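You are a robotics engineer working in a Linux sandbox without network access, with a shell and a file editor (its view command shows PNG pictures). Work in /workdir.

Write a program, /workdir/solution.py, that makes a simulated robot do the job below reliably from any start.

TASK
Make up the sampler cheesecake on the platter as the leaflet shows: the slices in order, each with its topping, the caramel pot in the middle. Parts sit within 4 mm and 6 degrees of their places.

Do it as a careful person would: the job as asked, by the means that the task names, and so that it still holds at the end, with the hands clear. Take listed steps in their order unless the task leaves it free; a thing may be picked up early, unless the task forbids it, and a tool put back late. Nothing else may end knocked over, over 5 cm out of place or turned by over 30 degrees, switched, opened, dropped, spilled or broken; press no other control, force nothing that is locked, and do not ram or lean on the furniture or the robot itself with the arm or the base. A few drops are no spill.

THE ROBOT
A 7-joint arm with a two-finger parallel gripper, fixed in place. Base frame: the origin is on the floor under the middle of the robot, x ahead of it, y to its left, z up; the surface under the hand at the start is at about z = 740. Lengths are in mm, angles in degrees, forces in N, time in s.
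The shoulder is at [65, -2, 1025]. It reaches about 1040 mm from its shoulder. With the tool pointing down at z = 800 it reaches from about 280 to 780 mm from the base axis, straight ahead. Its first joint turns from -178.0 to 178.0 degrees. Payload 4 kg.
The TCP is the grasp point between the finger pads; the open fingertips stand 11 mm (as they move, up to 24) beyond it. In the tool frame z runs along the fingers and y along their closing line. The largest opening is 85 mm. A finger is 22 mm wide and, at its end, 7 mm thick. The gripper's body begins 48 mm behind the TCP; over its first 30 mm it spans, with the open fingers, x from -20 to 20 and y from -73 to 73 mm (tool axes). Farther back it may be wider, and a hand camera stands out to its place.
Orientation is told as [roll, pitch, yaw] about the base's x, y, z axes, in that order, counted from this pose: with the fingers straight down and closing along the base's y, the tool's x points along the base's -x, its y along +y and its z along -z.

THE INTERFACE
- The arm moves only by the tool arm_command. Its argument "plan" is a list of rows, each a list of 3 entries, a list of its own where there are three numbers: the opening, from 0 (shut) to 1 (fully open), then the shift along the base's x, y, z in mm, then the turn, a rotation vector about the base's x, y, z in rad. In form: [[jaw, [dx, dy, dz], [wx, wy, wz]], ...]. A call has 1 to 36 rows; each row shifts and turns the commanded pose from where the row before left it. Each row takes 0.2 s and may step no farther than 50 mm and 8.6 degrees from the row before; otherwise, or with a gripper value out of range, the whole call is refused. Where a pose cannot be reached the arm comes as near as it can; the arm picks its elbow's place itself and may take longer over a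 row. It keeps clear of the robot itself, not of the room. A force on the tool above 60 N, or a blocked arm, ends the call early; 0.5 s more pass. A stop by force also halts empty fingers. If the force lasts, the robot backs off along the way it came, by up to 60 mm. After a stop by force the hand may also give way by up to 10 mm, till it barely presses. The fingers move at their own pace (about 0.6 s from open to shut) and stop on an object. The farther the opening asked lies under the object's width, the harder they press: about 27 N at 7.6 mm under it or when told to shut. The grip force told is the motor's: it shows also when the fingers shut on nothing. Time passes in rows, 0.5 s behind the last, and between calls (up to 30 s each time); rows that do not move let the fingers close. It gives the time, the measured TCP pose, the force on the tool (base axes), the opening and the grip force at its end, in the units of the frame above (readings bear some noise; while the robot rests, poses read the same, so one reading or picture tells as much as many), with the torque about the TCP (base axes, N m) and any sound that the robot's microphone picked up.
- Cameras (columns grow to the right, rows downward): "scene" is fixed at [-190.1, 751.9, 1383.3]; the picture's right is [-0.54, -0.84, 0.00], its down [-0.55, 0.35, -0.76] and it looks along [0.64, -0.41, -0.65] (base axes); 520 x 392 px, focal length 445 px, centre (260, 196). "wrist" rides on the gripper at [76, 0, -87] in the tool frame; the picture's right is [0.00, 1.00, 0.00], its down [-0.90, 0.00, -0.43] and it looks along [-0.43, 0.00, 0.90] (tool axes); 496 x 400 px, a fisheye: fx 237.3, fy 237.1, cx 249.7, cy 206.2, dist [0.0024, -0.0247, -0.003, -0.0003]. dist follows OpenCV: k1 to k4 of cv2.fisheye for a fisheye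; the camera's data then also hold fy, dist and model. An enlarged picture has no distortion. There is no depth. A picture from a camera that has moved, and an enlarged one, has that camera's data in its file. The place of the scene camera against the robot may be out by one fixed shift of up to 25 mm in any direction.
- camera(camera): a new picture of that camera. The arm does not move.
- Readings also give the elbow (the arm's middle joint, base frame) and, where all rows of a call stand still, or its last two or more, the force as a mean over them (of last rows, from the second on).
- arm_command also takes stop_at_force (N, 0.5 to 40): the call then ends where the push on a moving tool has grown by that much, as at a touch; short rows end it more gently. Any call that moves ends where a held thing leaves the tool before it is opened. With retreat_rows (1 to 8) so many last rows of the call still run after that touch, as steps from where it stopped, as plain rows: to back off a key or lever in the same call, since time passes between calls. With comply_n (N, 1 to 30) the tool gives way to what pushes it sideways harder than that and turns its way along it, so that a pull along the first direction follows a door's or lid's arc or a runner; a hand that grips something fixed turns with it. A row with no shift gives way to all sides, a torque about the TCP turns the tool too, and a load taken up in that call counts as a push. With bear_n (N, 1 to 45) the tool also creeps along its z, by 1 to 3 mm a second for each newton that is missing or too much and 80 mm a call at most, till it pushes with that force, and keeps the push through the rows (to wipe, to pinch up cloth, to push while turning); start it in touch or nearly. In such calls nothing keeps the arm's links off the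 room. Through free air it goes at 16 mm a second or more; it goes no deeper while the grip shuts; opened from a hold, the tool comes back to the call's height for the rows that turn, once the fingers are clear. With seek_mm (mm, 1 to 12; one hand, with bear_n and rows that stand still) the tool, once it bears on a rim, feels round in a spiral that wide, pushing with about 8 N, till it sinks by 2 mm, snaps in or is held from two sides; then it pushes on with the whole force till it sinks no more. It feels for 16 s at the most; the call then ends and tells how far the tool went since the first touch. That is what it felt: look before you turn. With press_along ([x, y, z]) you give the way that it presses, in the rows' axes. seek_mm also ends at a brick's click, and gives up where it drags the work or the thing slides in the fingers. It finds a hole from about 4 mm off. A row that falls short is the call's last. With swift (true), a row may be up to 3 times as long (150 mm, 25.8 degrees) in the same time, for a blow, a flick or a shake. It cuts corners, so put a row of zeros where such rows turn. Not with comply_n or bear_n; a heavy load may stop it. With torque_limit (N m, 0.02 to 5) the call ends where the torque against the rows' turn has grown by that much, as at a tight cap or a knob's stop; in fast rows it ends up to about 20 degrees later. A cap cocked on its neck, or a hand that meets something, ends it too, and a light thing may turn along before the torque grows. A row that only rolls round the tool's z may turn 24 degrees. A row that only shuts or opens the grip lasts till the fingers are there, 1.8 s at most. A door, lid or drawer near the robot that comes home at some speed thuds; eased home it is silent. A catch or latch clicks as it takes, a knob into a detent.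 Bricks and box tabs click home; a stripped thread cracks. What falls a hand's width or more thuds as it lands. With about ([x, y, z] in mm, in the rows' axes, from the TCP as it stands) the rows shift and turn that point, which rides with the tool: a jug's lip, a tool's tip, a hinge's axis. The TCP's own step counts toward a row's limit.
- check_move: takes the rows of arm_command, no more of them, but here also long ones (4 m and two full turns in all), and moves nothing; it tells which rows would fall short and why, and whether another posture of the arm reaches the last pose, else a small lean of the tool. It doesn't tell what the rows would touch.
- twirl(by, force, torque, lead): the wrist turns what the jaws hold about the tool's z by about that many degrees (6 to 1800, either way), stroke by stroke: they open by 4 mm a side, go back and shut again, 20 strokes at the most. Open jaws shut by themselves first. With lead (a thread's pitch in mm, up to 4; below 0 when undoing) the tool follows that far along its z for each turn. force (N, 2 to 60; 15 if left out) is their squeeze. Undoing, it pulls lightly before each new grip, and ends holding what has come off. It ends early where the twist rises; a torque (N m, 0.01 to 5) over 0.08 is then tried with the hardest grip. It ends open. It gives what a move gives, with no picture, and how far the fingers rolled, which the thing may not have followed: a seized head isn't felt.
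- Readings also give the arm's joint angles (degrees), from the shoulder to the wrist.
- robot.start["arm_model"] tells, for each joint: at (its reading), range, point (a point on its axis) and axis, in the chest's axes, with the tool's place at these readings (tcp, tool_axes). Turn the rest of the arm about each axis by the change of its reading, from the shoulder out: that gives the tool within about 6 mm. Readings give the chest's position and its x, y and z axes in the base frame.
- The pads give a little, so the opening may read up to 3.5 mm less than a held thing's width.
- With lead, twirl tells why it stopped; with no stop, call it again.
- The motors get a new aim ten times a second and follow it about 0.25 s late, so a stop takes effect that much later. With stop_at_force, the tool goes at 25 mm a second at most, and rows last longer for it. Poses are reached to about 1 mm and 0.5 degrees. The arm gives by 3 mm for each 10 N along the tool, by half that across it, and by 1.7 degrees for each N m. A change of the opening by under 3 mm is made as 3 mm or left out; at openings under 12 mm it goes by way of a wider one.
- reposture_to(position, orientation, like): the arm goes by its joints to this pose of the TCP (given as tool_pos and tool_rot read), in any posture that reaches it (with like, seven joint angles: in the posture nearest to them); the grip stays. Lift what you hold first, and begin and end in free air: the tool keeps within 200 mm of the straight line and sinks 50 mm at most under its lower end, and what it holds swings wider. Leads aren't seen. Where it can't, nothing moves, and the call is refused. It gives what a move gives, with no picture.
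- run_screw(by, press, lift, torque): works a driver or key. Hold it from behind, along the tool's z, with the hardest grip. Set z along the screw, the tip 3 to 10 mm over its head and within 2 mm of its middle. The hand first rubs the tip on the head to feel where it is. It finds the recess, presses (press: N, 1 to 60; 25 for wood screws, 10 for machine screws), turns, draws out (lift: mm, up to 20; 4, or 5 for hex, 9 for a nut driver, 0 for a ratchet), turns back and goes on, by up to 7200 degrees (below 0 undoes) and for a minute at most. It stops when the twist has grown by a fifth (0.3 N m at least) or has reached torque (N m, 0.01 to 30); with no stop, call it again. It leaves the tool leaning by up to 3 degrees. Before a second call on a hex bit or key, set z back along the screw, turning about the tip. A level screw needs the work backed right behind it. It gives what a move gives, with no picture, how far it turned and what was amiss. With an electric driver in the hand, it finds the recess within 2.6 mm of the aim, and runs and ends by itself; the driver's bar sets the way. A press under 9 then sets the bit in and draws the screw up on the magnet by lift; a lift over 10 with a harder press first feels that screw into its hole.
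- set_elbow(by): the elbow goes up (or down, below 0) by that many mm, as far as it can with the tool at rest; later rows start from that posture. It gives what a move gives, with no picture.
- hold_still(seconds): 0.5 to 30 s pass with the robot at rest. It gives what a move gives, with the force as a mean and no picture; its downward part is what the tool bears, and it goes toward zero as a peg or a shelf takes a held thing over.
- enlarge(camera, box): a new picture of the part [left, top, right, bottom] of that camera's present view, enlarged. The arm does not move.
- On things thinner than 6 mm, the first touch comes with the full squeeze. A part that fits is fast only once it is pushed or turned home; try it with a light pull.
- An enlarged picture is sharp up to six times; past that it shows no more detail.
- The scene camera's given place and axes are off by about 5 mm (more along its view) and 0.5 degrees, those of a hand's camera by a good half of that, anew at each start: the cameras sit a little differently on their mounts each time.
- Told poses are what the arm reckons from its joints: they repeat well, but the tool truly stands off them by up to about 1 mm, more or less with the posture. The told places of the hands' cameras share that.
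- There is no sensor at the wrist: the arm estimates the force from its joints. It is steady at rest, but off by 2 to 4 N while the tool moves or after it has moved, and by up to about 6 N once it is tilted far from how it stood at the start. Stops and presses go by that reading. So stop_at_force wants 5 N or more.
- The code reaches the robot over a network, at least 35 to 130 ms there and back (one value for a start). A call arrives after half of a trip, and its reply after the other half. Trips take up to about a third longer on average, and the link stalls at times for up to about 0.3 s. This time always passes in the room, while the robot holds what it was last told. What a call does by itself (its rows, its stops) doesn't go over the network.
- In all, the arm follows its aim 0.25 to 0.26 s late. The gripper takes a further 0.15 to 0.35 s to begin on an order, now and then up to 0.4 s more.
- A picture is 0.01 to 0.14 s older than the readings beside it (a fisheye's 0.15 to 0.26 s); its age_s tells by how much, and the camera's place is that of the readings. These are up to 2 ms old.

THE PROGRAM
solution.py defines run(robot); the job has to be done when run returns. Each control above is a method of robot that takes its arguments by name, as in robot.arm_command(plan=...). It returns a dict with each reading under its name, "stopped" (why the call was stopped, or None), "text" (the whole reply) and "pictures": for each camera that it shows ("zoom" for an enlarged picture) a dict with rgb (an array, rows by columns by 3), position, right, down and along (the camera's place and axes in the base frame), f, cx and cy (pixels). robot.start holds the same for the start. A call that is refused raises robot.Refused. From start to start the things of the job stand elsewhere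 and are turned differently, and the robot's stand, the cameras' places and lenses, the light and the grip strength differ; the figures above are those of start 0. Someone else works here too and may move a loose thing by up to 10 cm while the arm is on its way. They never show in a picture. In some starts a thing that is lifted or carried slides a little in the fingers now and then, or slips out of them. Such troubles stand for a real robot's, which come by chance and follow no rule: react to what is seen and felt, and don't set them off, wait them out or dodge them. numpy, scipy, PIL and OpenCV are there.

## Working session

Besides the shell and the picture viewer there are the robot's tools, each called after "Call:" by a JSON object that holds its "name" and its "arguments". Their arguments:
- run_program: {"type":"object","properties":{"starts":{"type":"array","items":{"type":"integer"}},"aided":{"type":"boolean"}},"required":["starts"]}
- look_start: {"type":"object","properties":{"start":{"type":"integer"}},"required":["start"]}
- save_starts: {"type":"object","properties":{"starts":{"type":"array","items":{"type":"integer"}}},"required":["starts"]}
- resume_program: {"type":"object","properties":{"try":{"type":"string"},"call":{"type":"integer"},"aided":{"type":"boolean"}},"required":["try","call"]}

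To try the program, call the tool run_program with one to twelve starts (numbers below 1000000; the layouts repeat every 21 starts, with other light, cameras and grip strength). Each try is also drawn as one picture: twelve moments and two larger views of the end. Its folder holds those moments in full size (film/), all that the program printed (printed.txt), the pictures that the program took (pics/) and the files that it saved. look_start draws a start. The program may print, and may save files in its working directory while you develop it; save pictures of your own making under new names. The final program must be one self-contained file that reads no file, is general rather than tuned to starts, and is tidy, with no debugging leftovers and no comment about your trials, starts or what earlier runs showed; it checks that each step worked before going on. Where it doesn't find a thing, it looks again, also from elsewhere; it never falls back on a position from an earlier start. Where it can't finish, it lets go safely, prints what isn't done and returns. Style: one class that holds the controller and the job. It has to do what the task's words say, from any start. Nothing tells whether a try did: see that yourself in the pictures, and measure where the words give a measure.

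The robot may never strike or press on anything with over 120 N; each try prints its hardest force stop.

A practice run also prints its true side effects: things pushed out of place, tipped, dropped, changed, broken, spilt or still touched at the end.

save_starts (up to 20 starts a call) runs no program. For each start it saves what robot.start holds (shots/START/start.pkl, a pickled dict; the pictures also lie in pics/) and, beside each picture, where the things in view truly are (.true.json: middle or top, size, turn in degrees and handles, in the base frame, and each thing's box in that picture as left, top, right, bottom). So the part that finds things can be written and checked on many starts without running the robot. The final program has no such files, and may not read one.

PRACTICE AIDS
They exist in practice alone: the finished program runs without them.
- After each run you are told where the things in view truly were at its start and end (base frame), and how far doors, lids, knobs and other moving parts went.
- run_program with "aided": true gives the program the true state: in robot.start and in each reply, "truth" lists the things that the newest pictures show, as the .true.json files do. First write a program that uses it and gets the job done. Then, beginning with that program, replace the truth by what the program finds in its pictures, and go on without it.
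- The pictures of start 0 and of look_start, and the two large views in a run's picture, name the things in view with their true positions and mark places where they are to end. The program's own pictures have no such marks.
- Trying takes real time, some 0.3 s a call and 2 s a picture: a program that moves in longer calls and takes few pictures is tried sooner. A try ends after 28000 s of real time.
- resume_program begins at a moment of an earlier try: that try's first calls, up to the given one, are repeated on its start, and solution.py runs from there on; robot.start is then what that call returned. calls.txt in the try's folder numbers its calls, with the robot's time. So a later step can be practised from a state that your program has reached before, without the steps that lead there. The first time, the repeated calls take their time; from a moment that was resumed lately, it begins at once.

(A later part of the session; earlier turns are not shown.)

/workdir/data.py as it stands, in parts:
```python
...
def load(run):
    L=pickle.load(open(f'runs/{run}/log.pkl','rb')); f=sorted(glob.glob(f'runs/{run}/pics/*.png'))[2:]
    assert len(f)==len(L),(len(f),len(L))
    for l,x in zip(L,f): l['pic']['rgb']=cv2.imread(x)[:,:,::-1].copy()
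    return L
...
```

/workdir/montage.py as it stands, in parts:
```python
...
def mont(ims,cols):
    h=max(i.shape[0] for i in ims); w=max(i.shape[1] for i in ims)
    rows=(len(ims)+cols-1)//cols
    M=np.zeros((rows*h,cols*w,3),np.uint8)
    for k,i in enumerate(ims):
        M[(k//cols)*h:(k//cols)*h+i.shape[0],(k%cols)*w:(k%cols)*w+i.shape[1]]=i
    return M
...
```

View /workdir/v/a.png

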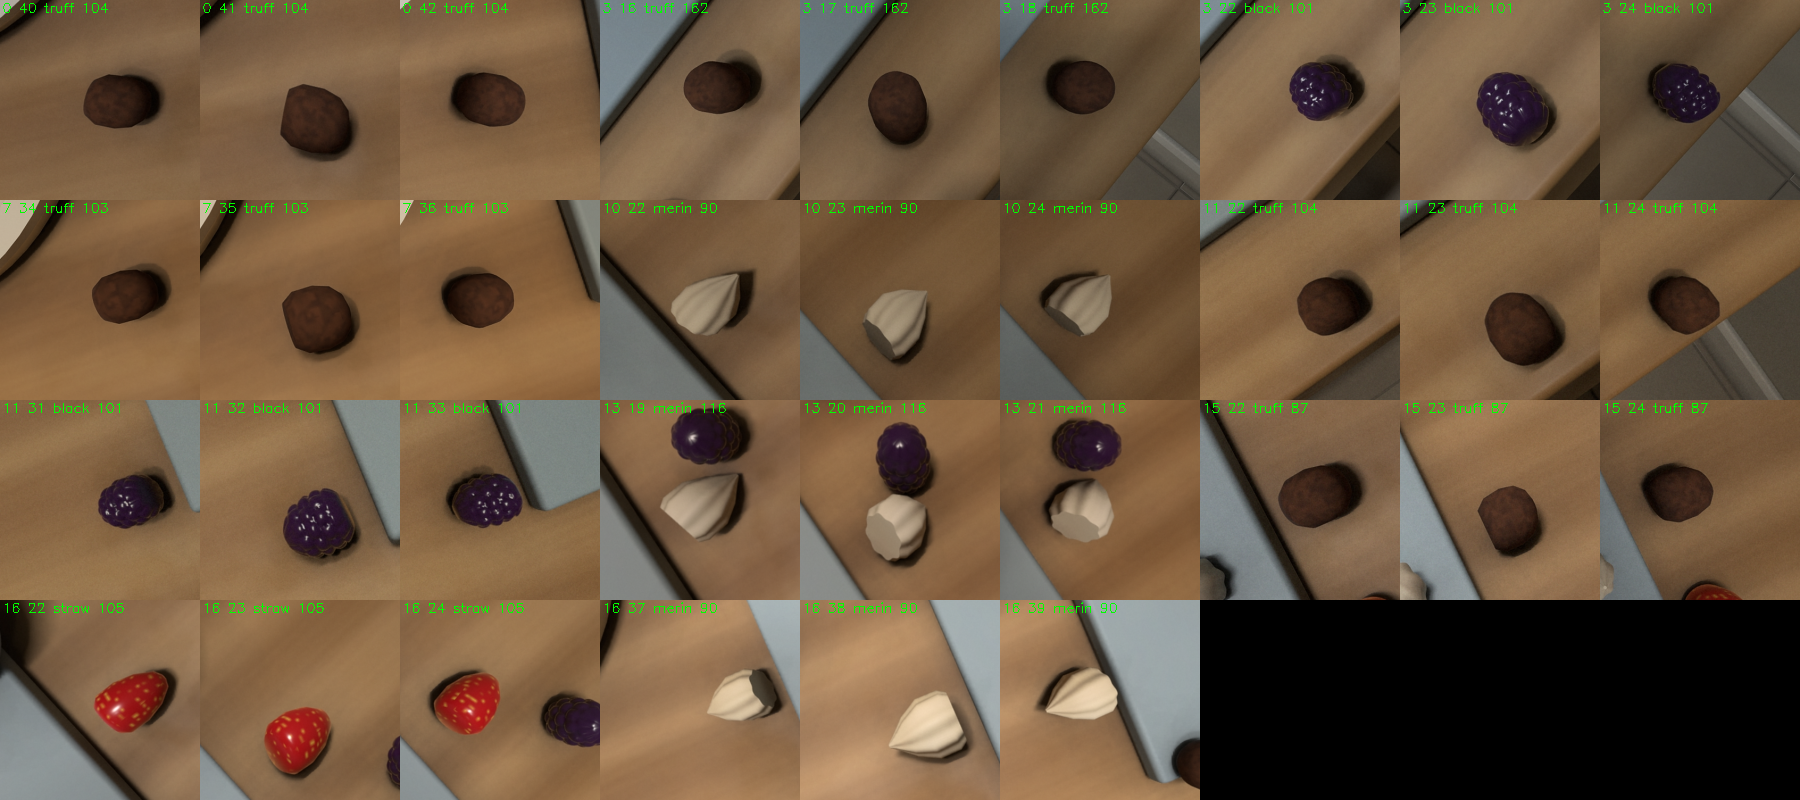

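```bash
cd /workdir && ls -la && cat probe_base2.py && cat geo1.py && cat data.py && cat montage.py && cat tr.py
```

```text
total 104
drwxr-xr-x  7 agent agent 4096 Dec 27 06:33 .
drwxr-xr-x 22 root  root  4096 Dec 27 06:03 ..
-rw-r--r--  1 agent agent  216 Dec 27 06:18 cal0.npy
-rw-r--r--  1 agent agent  224 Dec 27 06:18 cal0b.npy
-rw-r--r--  1 agent agent 4758 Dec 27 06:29 collect1.py
-rw-r--r--  1 agent agent  382 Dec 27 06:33 data.py
-rw-r--r--  1 agent agent 3784 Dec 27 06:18 geo1.py
-rw-r--r--  1 agent agent 1461 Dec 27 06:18 geo2.py
-rw-r--r--  1 agent agent 2401 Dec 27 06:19 geo3.py
-rw-r--r--  1 agent agent 1226 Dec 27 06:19 geo4.py
-rw-r--r--  1 agent agent 1350 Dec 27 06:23 geo5.py
-rw-r--r--  1 agent agent  827 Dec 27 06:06 montage.py
-rw-r--r--  1 agent agent 1014 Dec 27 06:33 mos.py
drwxr-xr-x  2 agent agent 4096 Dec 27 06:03 pics
-rw-r--r--  1 agent agent 2829 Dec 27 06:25 probe_base.py
-rw-r--r--  1 agent agent 2940 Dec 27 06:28 probe_base2.py
drwxr-xr-x 16 agent agent 4096 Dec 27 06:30 runs
drwxr-xr-x 42 agent agent 4096 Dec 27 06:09 shots
-rw-r--r--  1 agent agent  457 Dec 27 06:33 show2.py
-rw-r--r--  1 agent agent  395 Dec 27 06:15 showlog.py
-rw-r--r--  1 agent agent 4758 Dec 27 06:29 solution.py
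drwxr-xr-x  3 agent agent 4096 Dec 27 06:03 start0
-rw-r--r--  1 agent agent  613 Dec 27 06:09 tr.py
drwxr-xr-x  2 agent agent 4096 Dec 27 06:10 v
import numpy as np, cv2, time, pickle
from scipy.spatial.transform import Rotation as Rot
R0=np.diag([-1.,1,-1])
def Rz(d): return Rot.from_euler('z',d,degrees=True).as_matrix()
def Ry(d): return Rot.from_euler('y',d,degrees=True).as_matrix()
def Rx(d): return Rot.from_euler('x',d,degrees=True).as_matrix()
class P:
    def __init__(s,robot):
        s.robot=robot; s.r=robot.start; s.jaw=1.0; s.log=[]; s.cp=s.p; s.cR=s.R
    @property
    def p(s): return np.array(s.r['tool_pos'],float)
    @property
    def R(s): return Rot.from_euler('xyz',s.r['tool_rot'],degrees=True).as_matrix()@R0
    def go(s,p,R=None,jaw=None,step=40,ang=8,**k):
        R=s.cR if R is None else R
        if jaw is not None: s.jaw=jaw
        d=np.array(p,float)-s.cp; w=Rot.from_matrix(R@s.cR.T).as_rotvec(); s.cp=np.array(p,float); s.cR=R
        n=int(max(1,np.ceil(np.linalg.norm(d)/step),np.ceil(np.degrees(np.linalg.norm(w))/ang)))
        t=time.time()
        rows=[[s.jaw,list(d/n),list(w/n)]]*n+[[s.jaw,[0,0,0],[0,0,0]]]*2; n+=2
        for i in range(0,n,36):
            s.r=s.robot.arm_command(plan=rows[i:i+36],**k)
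        if s.r['stopped'] or np.linalg.norm(s.p-s.cp)>4: s.cp=s.p; s.cR=s.R
        if np.linalg.norm(s.p-p)>4 or s.r['stopped']: print('go',np.round(p,1),'err',np.round(s.p-p,1),'%.2f'%np.degrees(Rot.from_matrix(R@s.R.T).magnitude()),'q',s.r['joint angles'],'F',s.r['contact_force'],'w',s.r['width'],s.r['grip_force'],s.r['stopped'],'t',s.r['time'],s.r.get('sound',''))
    def pic(s,box=None,tag=''):
        t=time.time()
        r=s.robot.camera(camera='wrist') if box is None else s.robot.enlarge(camera='wrist',box=[int(b) for b in box])
        p=r['pictures']['wrist' if box is None else 'zoom']
        s.log.append(dict(tag=tag,box=box,pic={k:v for k,v in p.items() if k!='rgb'},p=s.p,R=s.R,truth=r.get('truth'),w=s.r['width']))
        return p
    def save(s): pickle.dump(s.log,open('log.pkl','wb'))
    def wait(s,t=.5):
        s.r=s.robot.hold_still(seconds=t)
    def zoom(s,X,rad,tag=''):
        c=np.array([76,0,-87.]); al=np.array([-.4322,0,.9018]); dn=np.array([-.9018,0,-.4322]); rt=np.array([0,1.,0])
        v=s.R.T@(np.array(X)-s.p)-c; v=np.array([v@rt,v@dn,v@al]); d=np.linalg.norm(v)
        th=np.arccos(v[2]/d); u=v[:2]/np.linalg.norm(v[:2])*th*237.3+[249.7,206.2]; h=max(40,237.3*rad/d)
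        return s.pic([u[0]-h,u[1]-h,u[0]+h,u[1]+h],tag)
    def look(s,X,yaw,lean,dist,rad,tag='',off=0):
        R=Rz(yaw)@Ry(-lean)@R0
        a=np.radians(25.6+off)
        p=np.array(X)-R@(np.array([76,0,-87.])+dist*np.array([-np.sin(a),0,np.cos(a)]))
        s.go(p,R); s.wait(1); return s.zoom(X,rad,tag)
    def pose(s,p,R,like):
        e=Rot.from_matrix(R@R0).as_euler('xyz',degrees=True)
        s.r=s.robot.reposture_to(position=list(map(float,p)),orientation=list(e),like=like); s.cp=np.array(p,float); s.cR=R
        print('repost',np.round(s.p-p,1),s.r['joint angles'],s.r['time'],s.r['stopped'])
import numpy as np, cv2, pickle
from scipy.spatial.transform import Rotation as Rot
from scipy.optimize import least_squares
from scipy.ndimage import map_coordinates
from montage import mont
def proj(pic,X,cal):
    A=np.array([pic['right'],pic['down'],pic['along']])
    v=((X-pic['position'])@A.T-cal[:3])@Rot.from_rotvec(cal[3:6]/300).as_matrix()
    return v[...,:2]/v[...,2:]*pic['f']+[pic['cx']-.5,pic['cy']-.5]
def logim(pic,s=.8): return np.log(cv2.GaussianBlur(pic['rgb'].astype(np.float32),(0,0),s)+8)
def find(L,u,n,rng,ridge=False):
    t=np.arange(-rng-1,rng+1.01,.5); tg=n[:,::-1]*[1,-1]
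    P=u[:,None,None]+t[None,:,None,None]*n[:,None,None]+np.array([-2,0,2])[None,None,:,None]*tg[:,None,None]
    S=cv2.remap(L,P[...,0].reshape(len(u),-1).astype('f'),P[...,1].reshape(len(u),-1).astype('f'),cv2.INTER_LINEAR,borderMode=cv2.BORDER_REPLICATE).reshape(len(u),len(t),3,3).mean(2)
    if ridge:
        g=S.mean(2); g=np.maximum(0,(g[:,:1]+g[:,-1:])/2-g)**2
        return (g*t).sum(1)/(g.sum(1)+1e-9),np.sqrt(g.max(1))
    g=np.linalg.norm(S[:,2:]-S[:,:-2],axis=2); t=t[1:-1]
    k=np.clip((g*np.exp(-.5*(t/rng)**2)).argmax(1),1,len(t)-2); i=np.arange(len(u))
    a,b,c=g[i,k-1],g[i,k],g[i,k+1]
    return t[k]+.5*np.clip(.5*(a-c)/np.minimum(a-2*b+c,-1e-9),-1,1),b
def fit(pics,model,x,sig,ranges,draw=None):
    """model(x,k)->X,T,vis,ridge,cal"""
    Ls=[logim(p) for p in pics]; x0=x.copy()
    for rng in ranges:
        obs=[]
        for k,p in enumerate(pics):
            X,T,vis,rid,cal=model(x,k); u=proj(p,X,cal); t=proj(p,X+.1*T,cal)-u; n=t[:,::-1]*[1,-1]; n/=np.linalg.norm(n,axis=1)[:,None]
            sc=p['f']/np.linalg.norm(X.mean(0)-p['position'])
            d,g=find(Ls[k],u,n,max(2,round(rng*sc))); d2,g2=find(Ls[k],u,n,round(max(rng,3.5)*sc),True)
            d=np.where(rid,d2,d); g=np.where(rid,g2,g)
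            ok=vis&(u>3).all(1)&(u<492).all(1)&(g>.025)
            obs.append((ok,(u+d[:,None]*n)[ok],n[ok],sc))
        def res(x):
            out=[]
            for k,p in enumerate(pics):
                X,_,_,_,cal=model(x,k); ok,e,n,sc=obs[k]
                out.append(((proj(p,X[ok],cal)-e)*n).sum(1)/sc)
            return np.concatenate(out+[(x-x0)/sig*.3])
        r=least_squares(res,x,loss='cauchy',f_scale=max(.25,rng/5),max_nfev=15); x=r.x
    print('median |r| mm',np.median(abs(r.fun)))
    if draw:
        ims=[]
        for k,p in enumerate(pics):
            im=np.clip(255*(p['rgb'][:,:,::-1]/255.)**.7,0,255).astype(np.uint8).copy(); X,T,vis,rid,cal=model(x,k)
            for u in proj(p,X[vis],cal): cv2.circle(im,(int(u[0]*16),int(u[1]*16)),10,(0,255,0),-1,cv2.LINE_AA,4)
            ims.append(im)
        cv2.imwrite('v/a.png',mont([ims[i] for i in draw],3))
    return x
def circ(r,z,n=72):
    a=np.linspace(0,2*np.pi,n,endpoint=False)
    return np.c_[r*np.cos(a),r*np.sin(a),z+0*a],np.c_[-np.sin(a),np.cos(a),0*a]
def Rz(d): return Rot.from_euler('z',d,degrees=True).as_matrix()
if __name__=='__main__':
    np.set_printoptions(precision=2,suppress=True,linewidth=150)
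    L=pickle.load(open('runs/006_start0/log.pkl','rb'))
    pics=[l['pic'] for l in L if l['tag']=='platter']
    def model(x,k):
        X,T=circ(96,17); Xs=[X];Ts=[T]
        for j in range(8):
            d=Rz(22.5+45*j)@[1,0,0]; r=np.linspace(42,76,8); Xs.append(r[:,None]*d+[0,0,x[10]]); Ts.append(np.tile(d,(8,1)))
        X=np.vstack(Xs)@Rz(x[3]).T+x[:3]; T=np.vstack(Ts)@Rz(x[3]).T
        return X,T,np.ones(len(X),bool),np.arange(len(X))>=72,x[4:10]
    x=np.array([464,384,740,-41,0,0,0,0,0,0,10.])
    x=fit(pics,model,x,np.full(11,10.),[7,5,3,2,1.5],range(9)); print(x); np.save('cal0.npy',x)
    for k in range(9):
        y=fit([pics[k]],lambda y,_:model(np.r_[y,x[4:]],0),x[:4].copy(),np.full(4,10.),[2,1.5]); print(y-x[:4])
import pickle,glob,cv2,numpy as np
def load(run):
    L=pickle.load(open(f'runs/{run}/log.pkl','rb')); f=sorted(glob.glob(f'runs/{run}/pics/*.png'))[2:]
    assert len(f)==len(L),(len(f),len(L))
    for l,x in zip(L,f): l['pic']['rgb']=cv2.imread(x)[:,:,::-1].copy()
    return L
RUNS=sorted([r.split('/')[1] for r in glob.glob('runs/010_*')],key=lambda r:int(r.split('start')[1]))
import pickle, numpy as np, cv2,sys
def mont(ims,cols):
    h=max(i.shape[0] for i in ims); w=max(i.shape[1] for i in ims)
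    rows=(len(ims)+cols-1)//cols
    M=np.zeros((rows*h,cols*w,3),np.uint8)
    for k,i in enumerate(ims):
        M[(k//cols)*h:(k//cols)*h+i.shape[0],(k%cols)*w:(k%cols)*w+i.shape[1]]=i
    return M
if __name__=='__main__':
  for g in range(0,20,9):
    ims=[]
    for s in range(g,min(g+9,20)):
        d=pickle.load(open(f'shots/{s}/start.pkl','rb'))
        im=d['pictures']['scene']['rgb'][:,:,::-1].copy()
        cv2.putText(im,str(s),(5,20),0,0.7,(0,255,0),2)
        ims.append(im)
        print(s,d['tool_pos'],d['tool_rot'],d['pictures']['scene']['position'],d['pictures']['scene']['f'],d['pictures']['wrist']['f'],d['chest position'],im.shape)
    cv2.imwrite(f'v/scene{g}.png',mont(ims,3))
import json,sys
def truth(s):
    T={}
    for c in ('scene','wrist'):
        for t in json.load(open(f'shots/{s}/pics/000_{c}.true.json'))['things']:
            T[(t['name'],tuple(t['centre']))]=t
    return list(T.values())
if __name__=='__main__':
  import numpy as np
  for s in map(int,sys.argv[1:]):
    print('---',s)
    for t in sorted(truth(s),key=lambda t:t['name']):
        print(t['name'][:22].ljust(22),t['centre'],'r=%d'%np.hypot(*t['centre'][:2]),t['size'],t['yaw'],t['tilt'],t['foot_top_z'],{k:v for k,v in t.items() if k not in('name','centre','size','yaw','tilt','foot_top_z','box')} or '')
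```

```bash
cd /workdir && cat collect1.py && ls runs && ls shots | head -50 && ls shots/0 shots/0/pics
```

```text
import numpy as np, cv2, time, pickle
from scipy.spatial.transform import Rotation as Rot
R0=np.diag([-1.,1,-1])
def Rz(d): return Rot.from_euler('z',d,degrees=True).as_matrix()
def Ry(d): return Rot.from_euler('y',d,degrees=True).as_matrix()
def Rx(d): return Rot.from_euler('x',d,degrees=True).as_matrix()
class P:
    def __init__(s,robot):
        s.robot=robot; s.r=robot.start; s.jaw=1.0; s.log=[]; s.cp=s.p; s.cR=s.R
    @property
    def p(s): return np.array(s.r['tool_pos'],float)
    @property
    def R(s): return Rot.from_euler('xyz',s.r['tool_rot'],degrees=True).as_matrix()@R0
    def go(s,p,R=None,jaw=None,step=40,ang=8,**k):
        R=s.cR if R is None else R
        if jaw is not None: s.jaw=jaw
        d=np.array(p,float)-s.cp; w=Rot.from_matrix(R@s.cR.T).as_rotvec(); s.cp=np.array(p,float); s.cR=R
        n=int(max(1,np.ceil(np.linalg.norm(d)/step),np.ceil(np.degrees(np.linalg.norm(w))/ang)))
        t=time.time()
        rows=[[s.jaw,list(d/n),list(w/n)]]*n+[[s.jaw,[0,0,0],[0,0,0]]]*2; n+=2
        for i in range(0,n,36):
            s.r=s.robot.arm_command(plan=rows[i:i+36],**k)
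        if s.r['stopped'] or np.linalg.norm(s.p-s.cp)>4: s.cp=s.p; s.cR=s.R
        if np.linalg.norm(s.p-p)>4 or s.r['stopped']: print('go',np.round(p,1),'err',np.round(s.p-p,1),'%.2f'%np.degrees(Rot.from_matrix(R@s.R.T).magnitude()),'q',s.r['joint angles'],'F',s.r['contact_force'],'w',s.r['width'],s.r['grip_force'],s.r['stopped'],'t',s.r['time'],s.r.get('sound',''))
    def pic(s,box=None,tag=''):
        t=time.time()
        r=s.robot.camera(camera='wrist') if box is None else s.robot.enlarge(camera='wrist',box=[int(b) for b in box])
        p=r['pictures']['wrist' if box is None else 'zoom']
        s.log.append(dict(tag=tag,box=box,pic={k:v for k,v in p.items() if k!='rgb'},p=s.p,R=s.R,truth=r.get('truth'),w=s.r['width']))
        return p
    def save(s): pickle.dump(s.log,open('log.pkl','wb'))
    def wait(s,t=.5):
        s.r=s.robot.hold_still(seconds=t)
    def zoom(s,X,rad,tag=''):
        c=np.array([76,0,-87.]); al=np.array([-.4322,0,.9018]); dn=np.array([-.9018,0,-.4322]); rt=np.array([0,1.,0])
        v=s.R.T@(np.array(X)-s.p)-c; v=np.array([v@rt,v@dn,v@al]); d=np.linalg.norm(v)
        th=np.arccos(v[2]/d); u=v[:2]/np.linalg.norm(v[:2])*th*237.3+[249.7,206.2]; h=max(40,237.3*rad/d)
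        return s.pic(np.clip([u[0]-h,u[1]-h,u[0]+h,u[1]+h],0,[496,400,496,400]),tag)
    def look(s,X,yaw,lean,dist,rad,tag='',off=0):
        R=Rz(yaw)@Ry(-lean)@R0
        a=np.radians(25.6+off)
        p=np.array(X)-R@(np.array([76,0,-87.])+dist*np.array([-np.sin(a),0,np.cos(a)]))
        s.go(p,R); s.wait(1); return s.zoom(X,rad,tag)
    def pose(s,p,R,like):
        e=Rot.from_matrix(R@R0).as_euler('xyz',degrees=True)
        s.r=s.robot.reposture_to(position=list(map(float,p)),orientation=list(e),like=like); s.cp=np.array(p,float); s.cR=R
        print('repost',np.round(s.p-p,1),s.r['joint angles'],s.r['time'],s.r['stopped'])
def run(robot):
    s=P(robot)
    pl=np.array([t for t in robot.start['truth'] if 'platter' in t['name']][0]['centre'])
    az=np.degrees(np.arctan2(pl[1],pl[0]-60)); F=Rz(az)
    def station(cam,az):
        R=Rz(az+180)@Ry(25)@R0
        return cam-R@[76,0,-87],R
    s.go(s.p*[1,1,0]+[0,0,1100],jaw=0)
    s.pose(*station(pl*[1,1,0]+F@[-70,0,1150],az),[az,0,0,90,0,60,0])
    s.go(s.cp); s.pic([125,80,375,330],'first')
    things={}
    for a,b in ((-150,105),(-150,315),(50,315),(50,105),(50,-105),(50,-315),(-150,-315),(-150,-105)):
        s.go(*station(pl*[1,1,0]+F@[a,b,1150],az)); s.pic([130,70,370,310],'survey')
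        for t in s.log[-1]['truth']: things[(t['name'],round(t['centre'][0]/3),round(t['centre'][1]/3))]=t
    s.go(s.cp,jaw=1)
    for yaw,lean,dist in ((180,-20,330),(180,0,240),(90,0,240),(30,0,240),(270,0,240),(330,0,240)):
        if yaw==270: s.go(s.cp,Rz(az+180)@R0)
        s.look(pl,az+yaw,lean,dist,105,'platter')
    s.go([*pl[:2],830],Rz(az+180)@R0); s.pic([125,150,375,400],'fingers')
    s.go([*pl[:2],790],jaw=.3); s.go([*pl[:2],772.5],step=6); print('touch',s.p,s.r['contact_force'],s.r['width']); s.log[-1]['touch']=(s.p,s.r['contact_force'],s.r['width'])
    s.go([*pl[:2],880],jaw=0)
    T=sorted(things.values(),key=lambda t:np.arctan2(t['centre'][1],t['centre'][0]-60)); k=int(pl[0])
    for t in T:
        n=t['name']; X=np.array(t['centre'])
        if 'board' in n or 'platter' in n or 'leaf' in n or 'cloth' in n: continue
        k+=1
        if 'slice' in n and t['tilt']==0 and k%3: continue
        a=np.degrees(np.arctan2(X[1],X[0]-60))
        for off in ((20,-130),(-120,0),(20,130)):
            s.go(*station(X*[1,1,0]+Rz(a)@[*off,970],a)); s.zoom(X,48 if 'slice' in n or 'pot' in n else 20,n); s.log[-1]['thing']=t
    s.save()
003_start5
004_start5
005_start0
006_start0
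007_start0
008_start0
010_start0
010_start10
010_start11
010_start13
010_start15
010_start16
010_start3
010_start7
0
1
10
11
12
13
14
15
16
17
18
19
2
20
21
22
23
24
25
26
27
28
29
3
30
31
32
33
34
35
36
37
38
39
4
5
6
7
8
9
shots/0:
pics
start.pkl

shots/0/pics:
000_scene.json
000_scene.png
000_scene.true.json
000_wrist.json
000_wrist.png
000_wrist.true.json
```

View /workdir/start0/pics/000_scene.png

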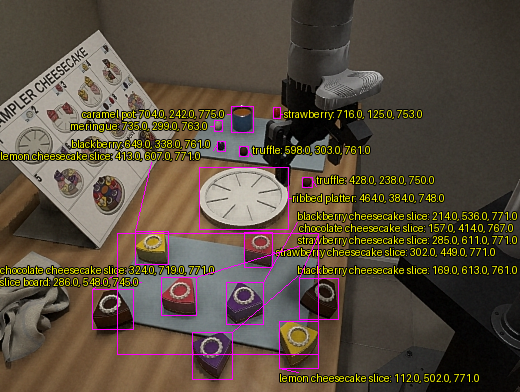

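```bash
cd /workdir && cat mos.py show2.py geo5.py && cat > show3.py <<'E'
import sys,cv2,numpy as np
from data import *
from montage import mont
L=load('010_start'+sys.argv[1])
ims=[l['pic']['rgb'][:,:,::-1] for l in L if l['tag'] in('first','survey')]
cv2.imwrite('v/a.png',mont(ims,3))
E
python3 show3.py 13
```

```text
from geo1 import *
from data import *
ims=[]
for run in RUNS:
    L=load(run); pl=np.array([t for t in L[0]['truth'] if 'platter' in t['name']][0]['centre'])
    F=Rz(45 if 'start3' not in run else -3); s=2.
    A,B=np.meshgrid(np.arange(620,-620,-s),np.arange(380,-400,-s))
    X=np.stack([B,A,0*A],-1)@F.T+[pl[0],pl[1],740]
    M=np.zeros(A.shape+(3,),np.uint8); best=np.full(A.shape,1e9)
    for l in L:
        if l['tag']!='survey': continue
        u=proj(l['pic'],X,np.zeros(6)).astype('f'); im=cv2.remap(l['pic']['rgb'][:,:,::-1],u[...,0],u[...,1],cv2.INTER_AREA)
        d=np.hypot(u[...,0]-248,u[...,1]-200); d[(u<0).any(-1)|(u>495).any(-1)|((u[...,1]>350)&(abs(u[...,0]-248)<90))]=1e9
        M[d<best]=im[d<best]; best=np.minimum(best,d)
    for v in range(-600,601,100):
        cv2.line(M,(int((620-v)/s),0),(int((620-v)/s),6),(0,255,0)); cv2.line(M,(0,int((380-v)/s)),(6,int((380-v)/s)),(0,255,0))
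    cv2.putText(M,run[4:],(5,20),0,.6,(0,255,0),2); ims.append(M)
cv2.imwrite('v/a.png',mont(ims,3))
from data import *
from montage import mont
ims=[]
for run in RUNS:
    L=load(run)
    for i,l in enumerate(L):
        t=l.get('thing')
        if t and 'slice' not in t['name'] and t['tilt']>0:
            im=cv2.resize(l['pic']['rgb'][:,:,::-1][60:436,60:436],(200,200),interpolation=cv2.INTER_AREA); cv2.putText(im,f"{run[9:]} {i} {t['name'][:5]} {t['tilt']}",(2,12),0,.45,(0,255,0)); ims.append(im)
cv2.imwrite('v/a.png',mont(ims,9)); print(len(ims))
from geo1 import *
L=pickle.load(open('runs/007_start0/log.pkl','rb'))
cal=np.load('cal0b.npy')[4:10]
def rect(pic,c,ra,rb,s=14,st=5):
    v=c-pic['position']; el=np.degrees(np.arctan2(-v[2],np.hypot(*v[:2]))); v[2]=0; v/=np.linalg.norm(v); a=np.cross(v,[0,0,1])
    A,B=np.meshgrid(np.arange(ra[0],ra[1],1/s),np.arange(rb[1],rb[0],-1/s))
    X=c+A[...,None]*a+B[...,None]*np.array([0,0,1])
    u=proj(pic,X,cal).astype('f'); im=cv2.remap(np.clip(255*(pic['rgb'][:,:,::-1]/255.)**.6,0,255).astype(np.uint8),u[...,0],u[...,1],cv2.INTER_CUBIC)
    ov=im.copy()
    for v in range(-100,100,st):
        if ra[0]<v<ra[1]: cv2.line(ov,(int((v-ra[0])*s),0),(int((v-ra[0])*s),999),(0,255,0),1); cv2.putText(im,str(v),(int((v-ra[0])*s),12),0,.4,(255,255,255))
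        if rb[0]<v<rb[1]: cv2.line(ov,(0,int((rb[1]-v)*s)),(999,int((rb[1]-v)*s)),(0,255,0),1); cv2.putText(im,str(v),(0,int((rb[1]-v)*s)),0,.4,(255,255,255))
    cv2.putText(im,'el %.0f'%el,(20,40),0,.6,(255,255,255))
    return cv2.addWeighted(im,.7,ov,.3,0)
A=lambda *a:np.array(a,float)
g=((-17,17),(-4,30))
ims=[rect(L[6]['pic'],A(598,303,751.7),*g),rect(L[1]['pic'],A(598,303,751.7),*g),rect(L[4]['pic'],A(649,338,751.7),*g),rect(L[10]['pic'],A(716,125,741.7),*g),rect(L[13]['pic'],A(611,45,741.7),*g),rect(L[6]['pic'],A(704,242,751.7),(-34,34),(-8,60),7)]
cv2.imwrite('v/a.png',mont(ims,3))
```

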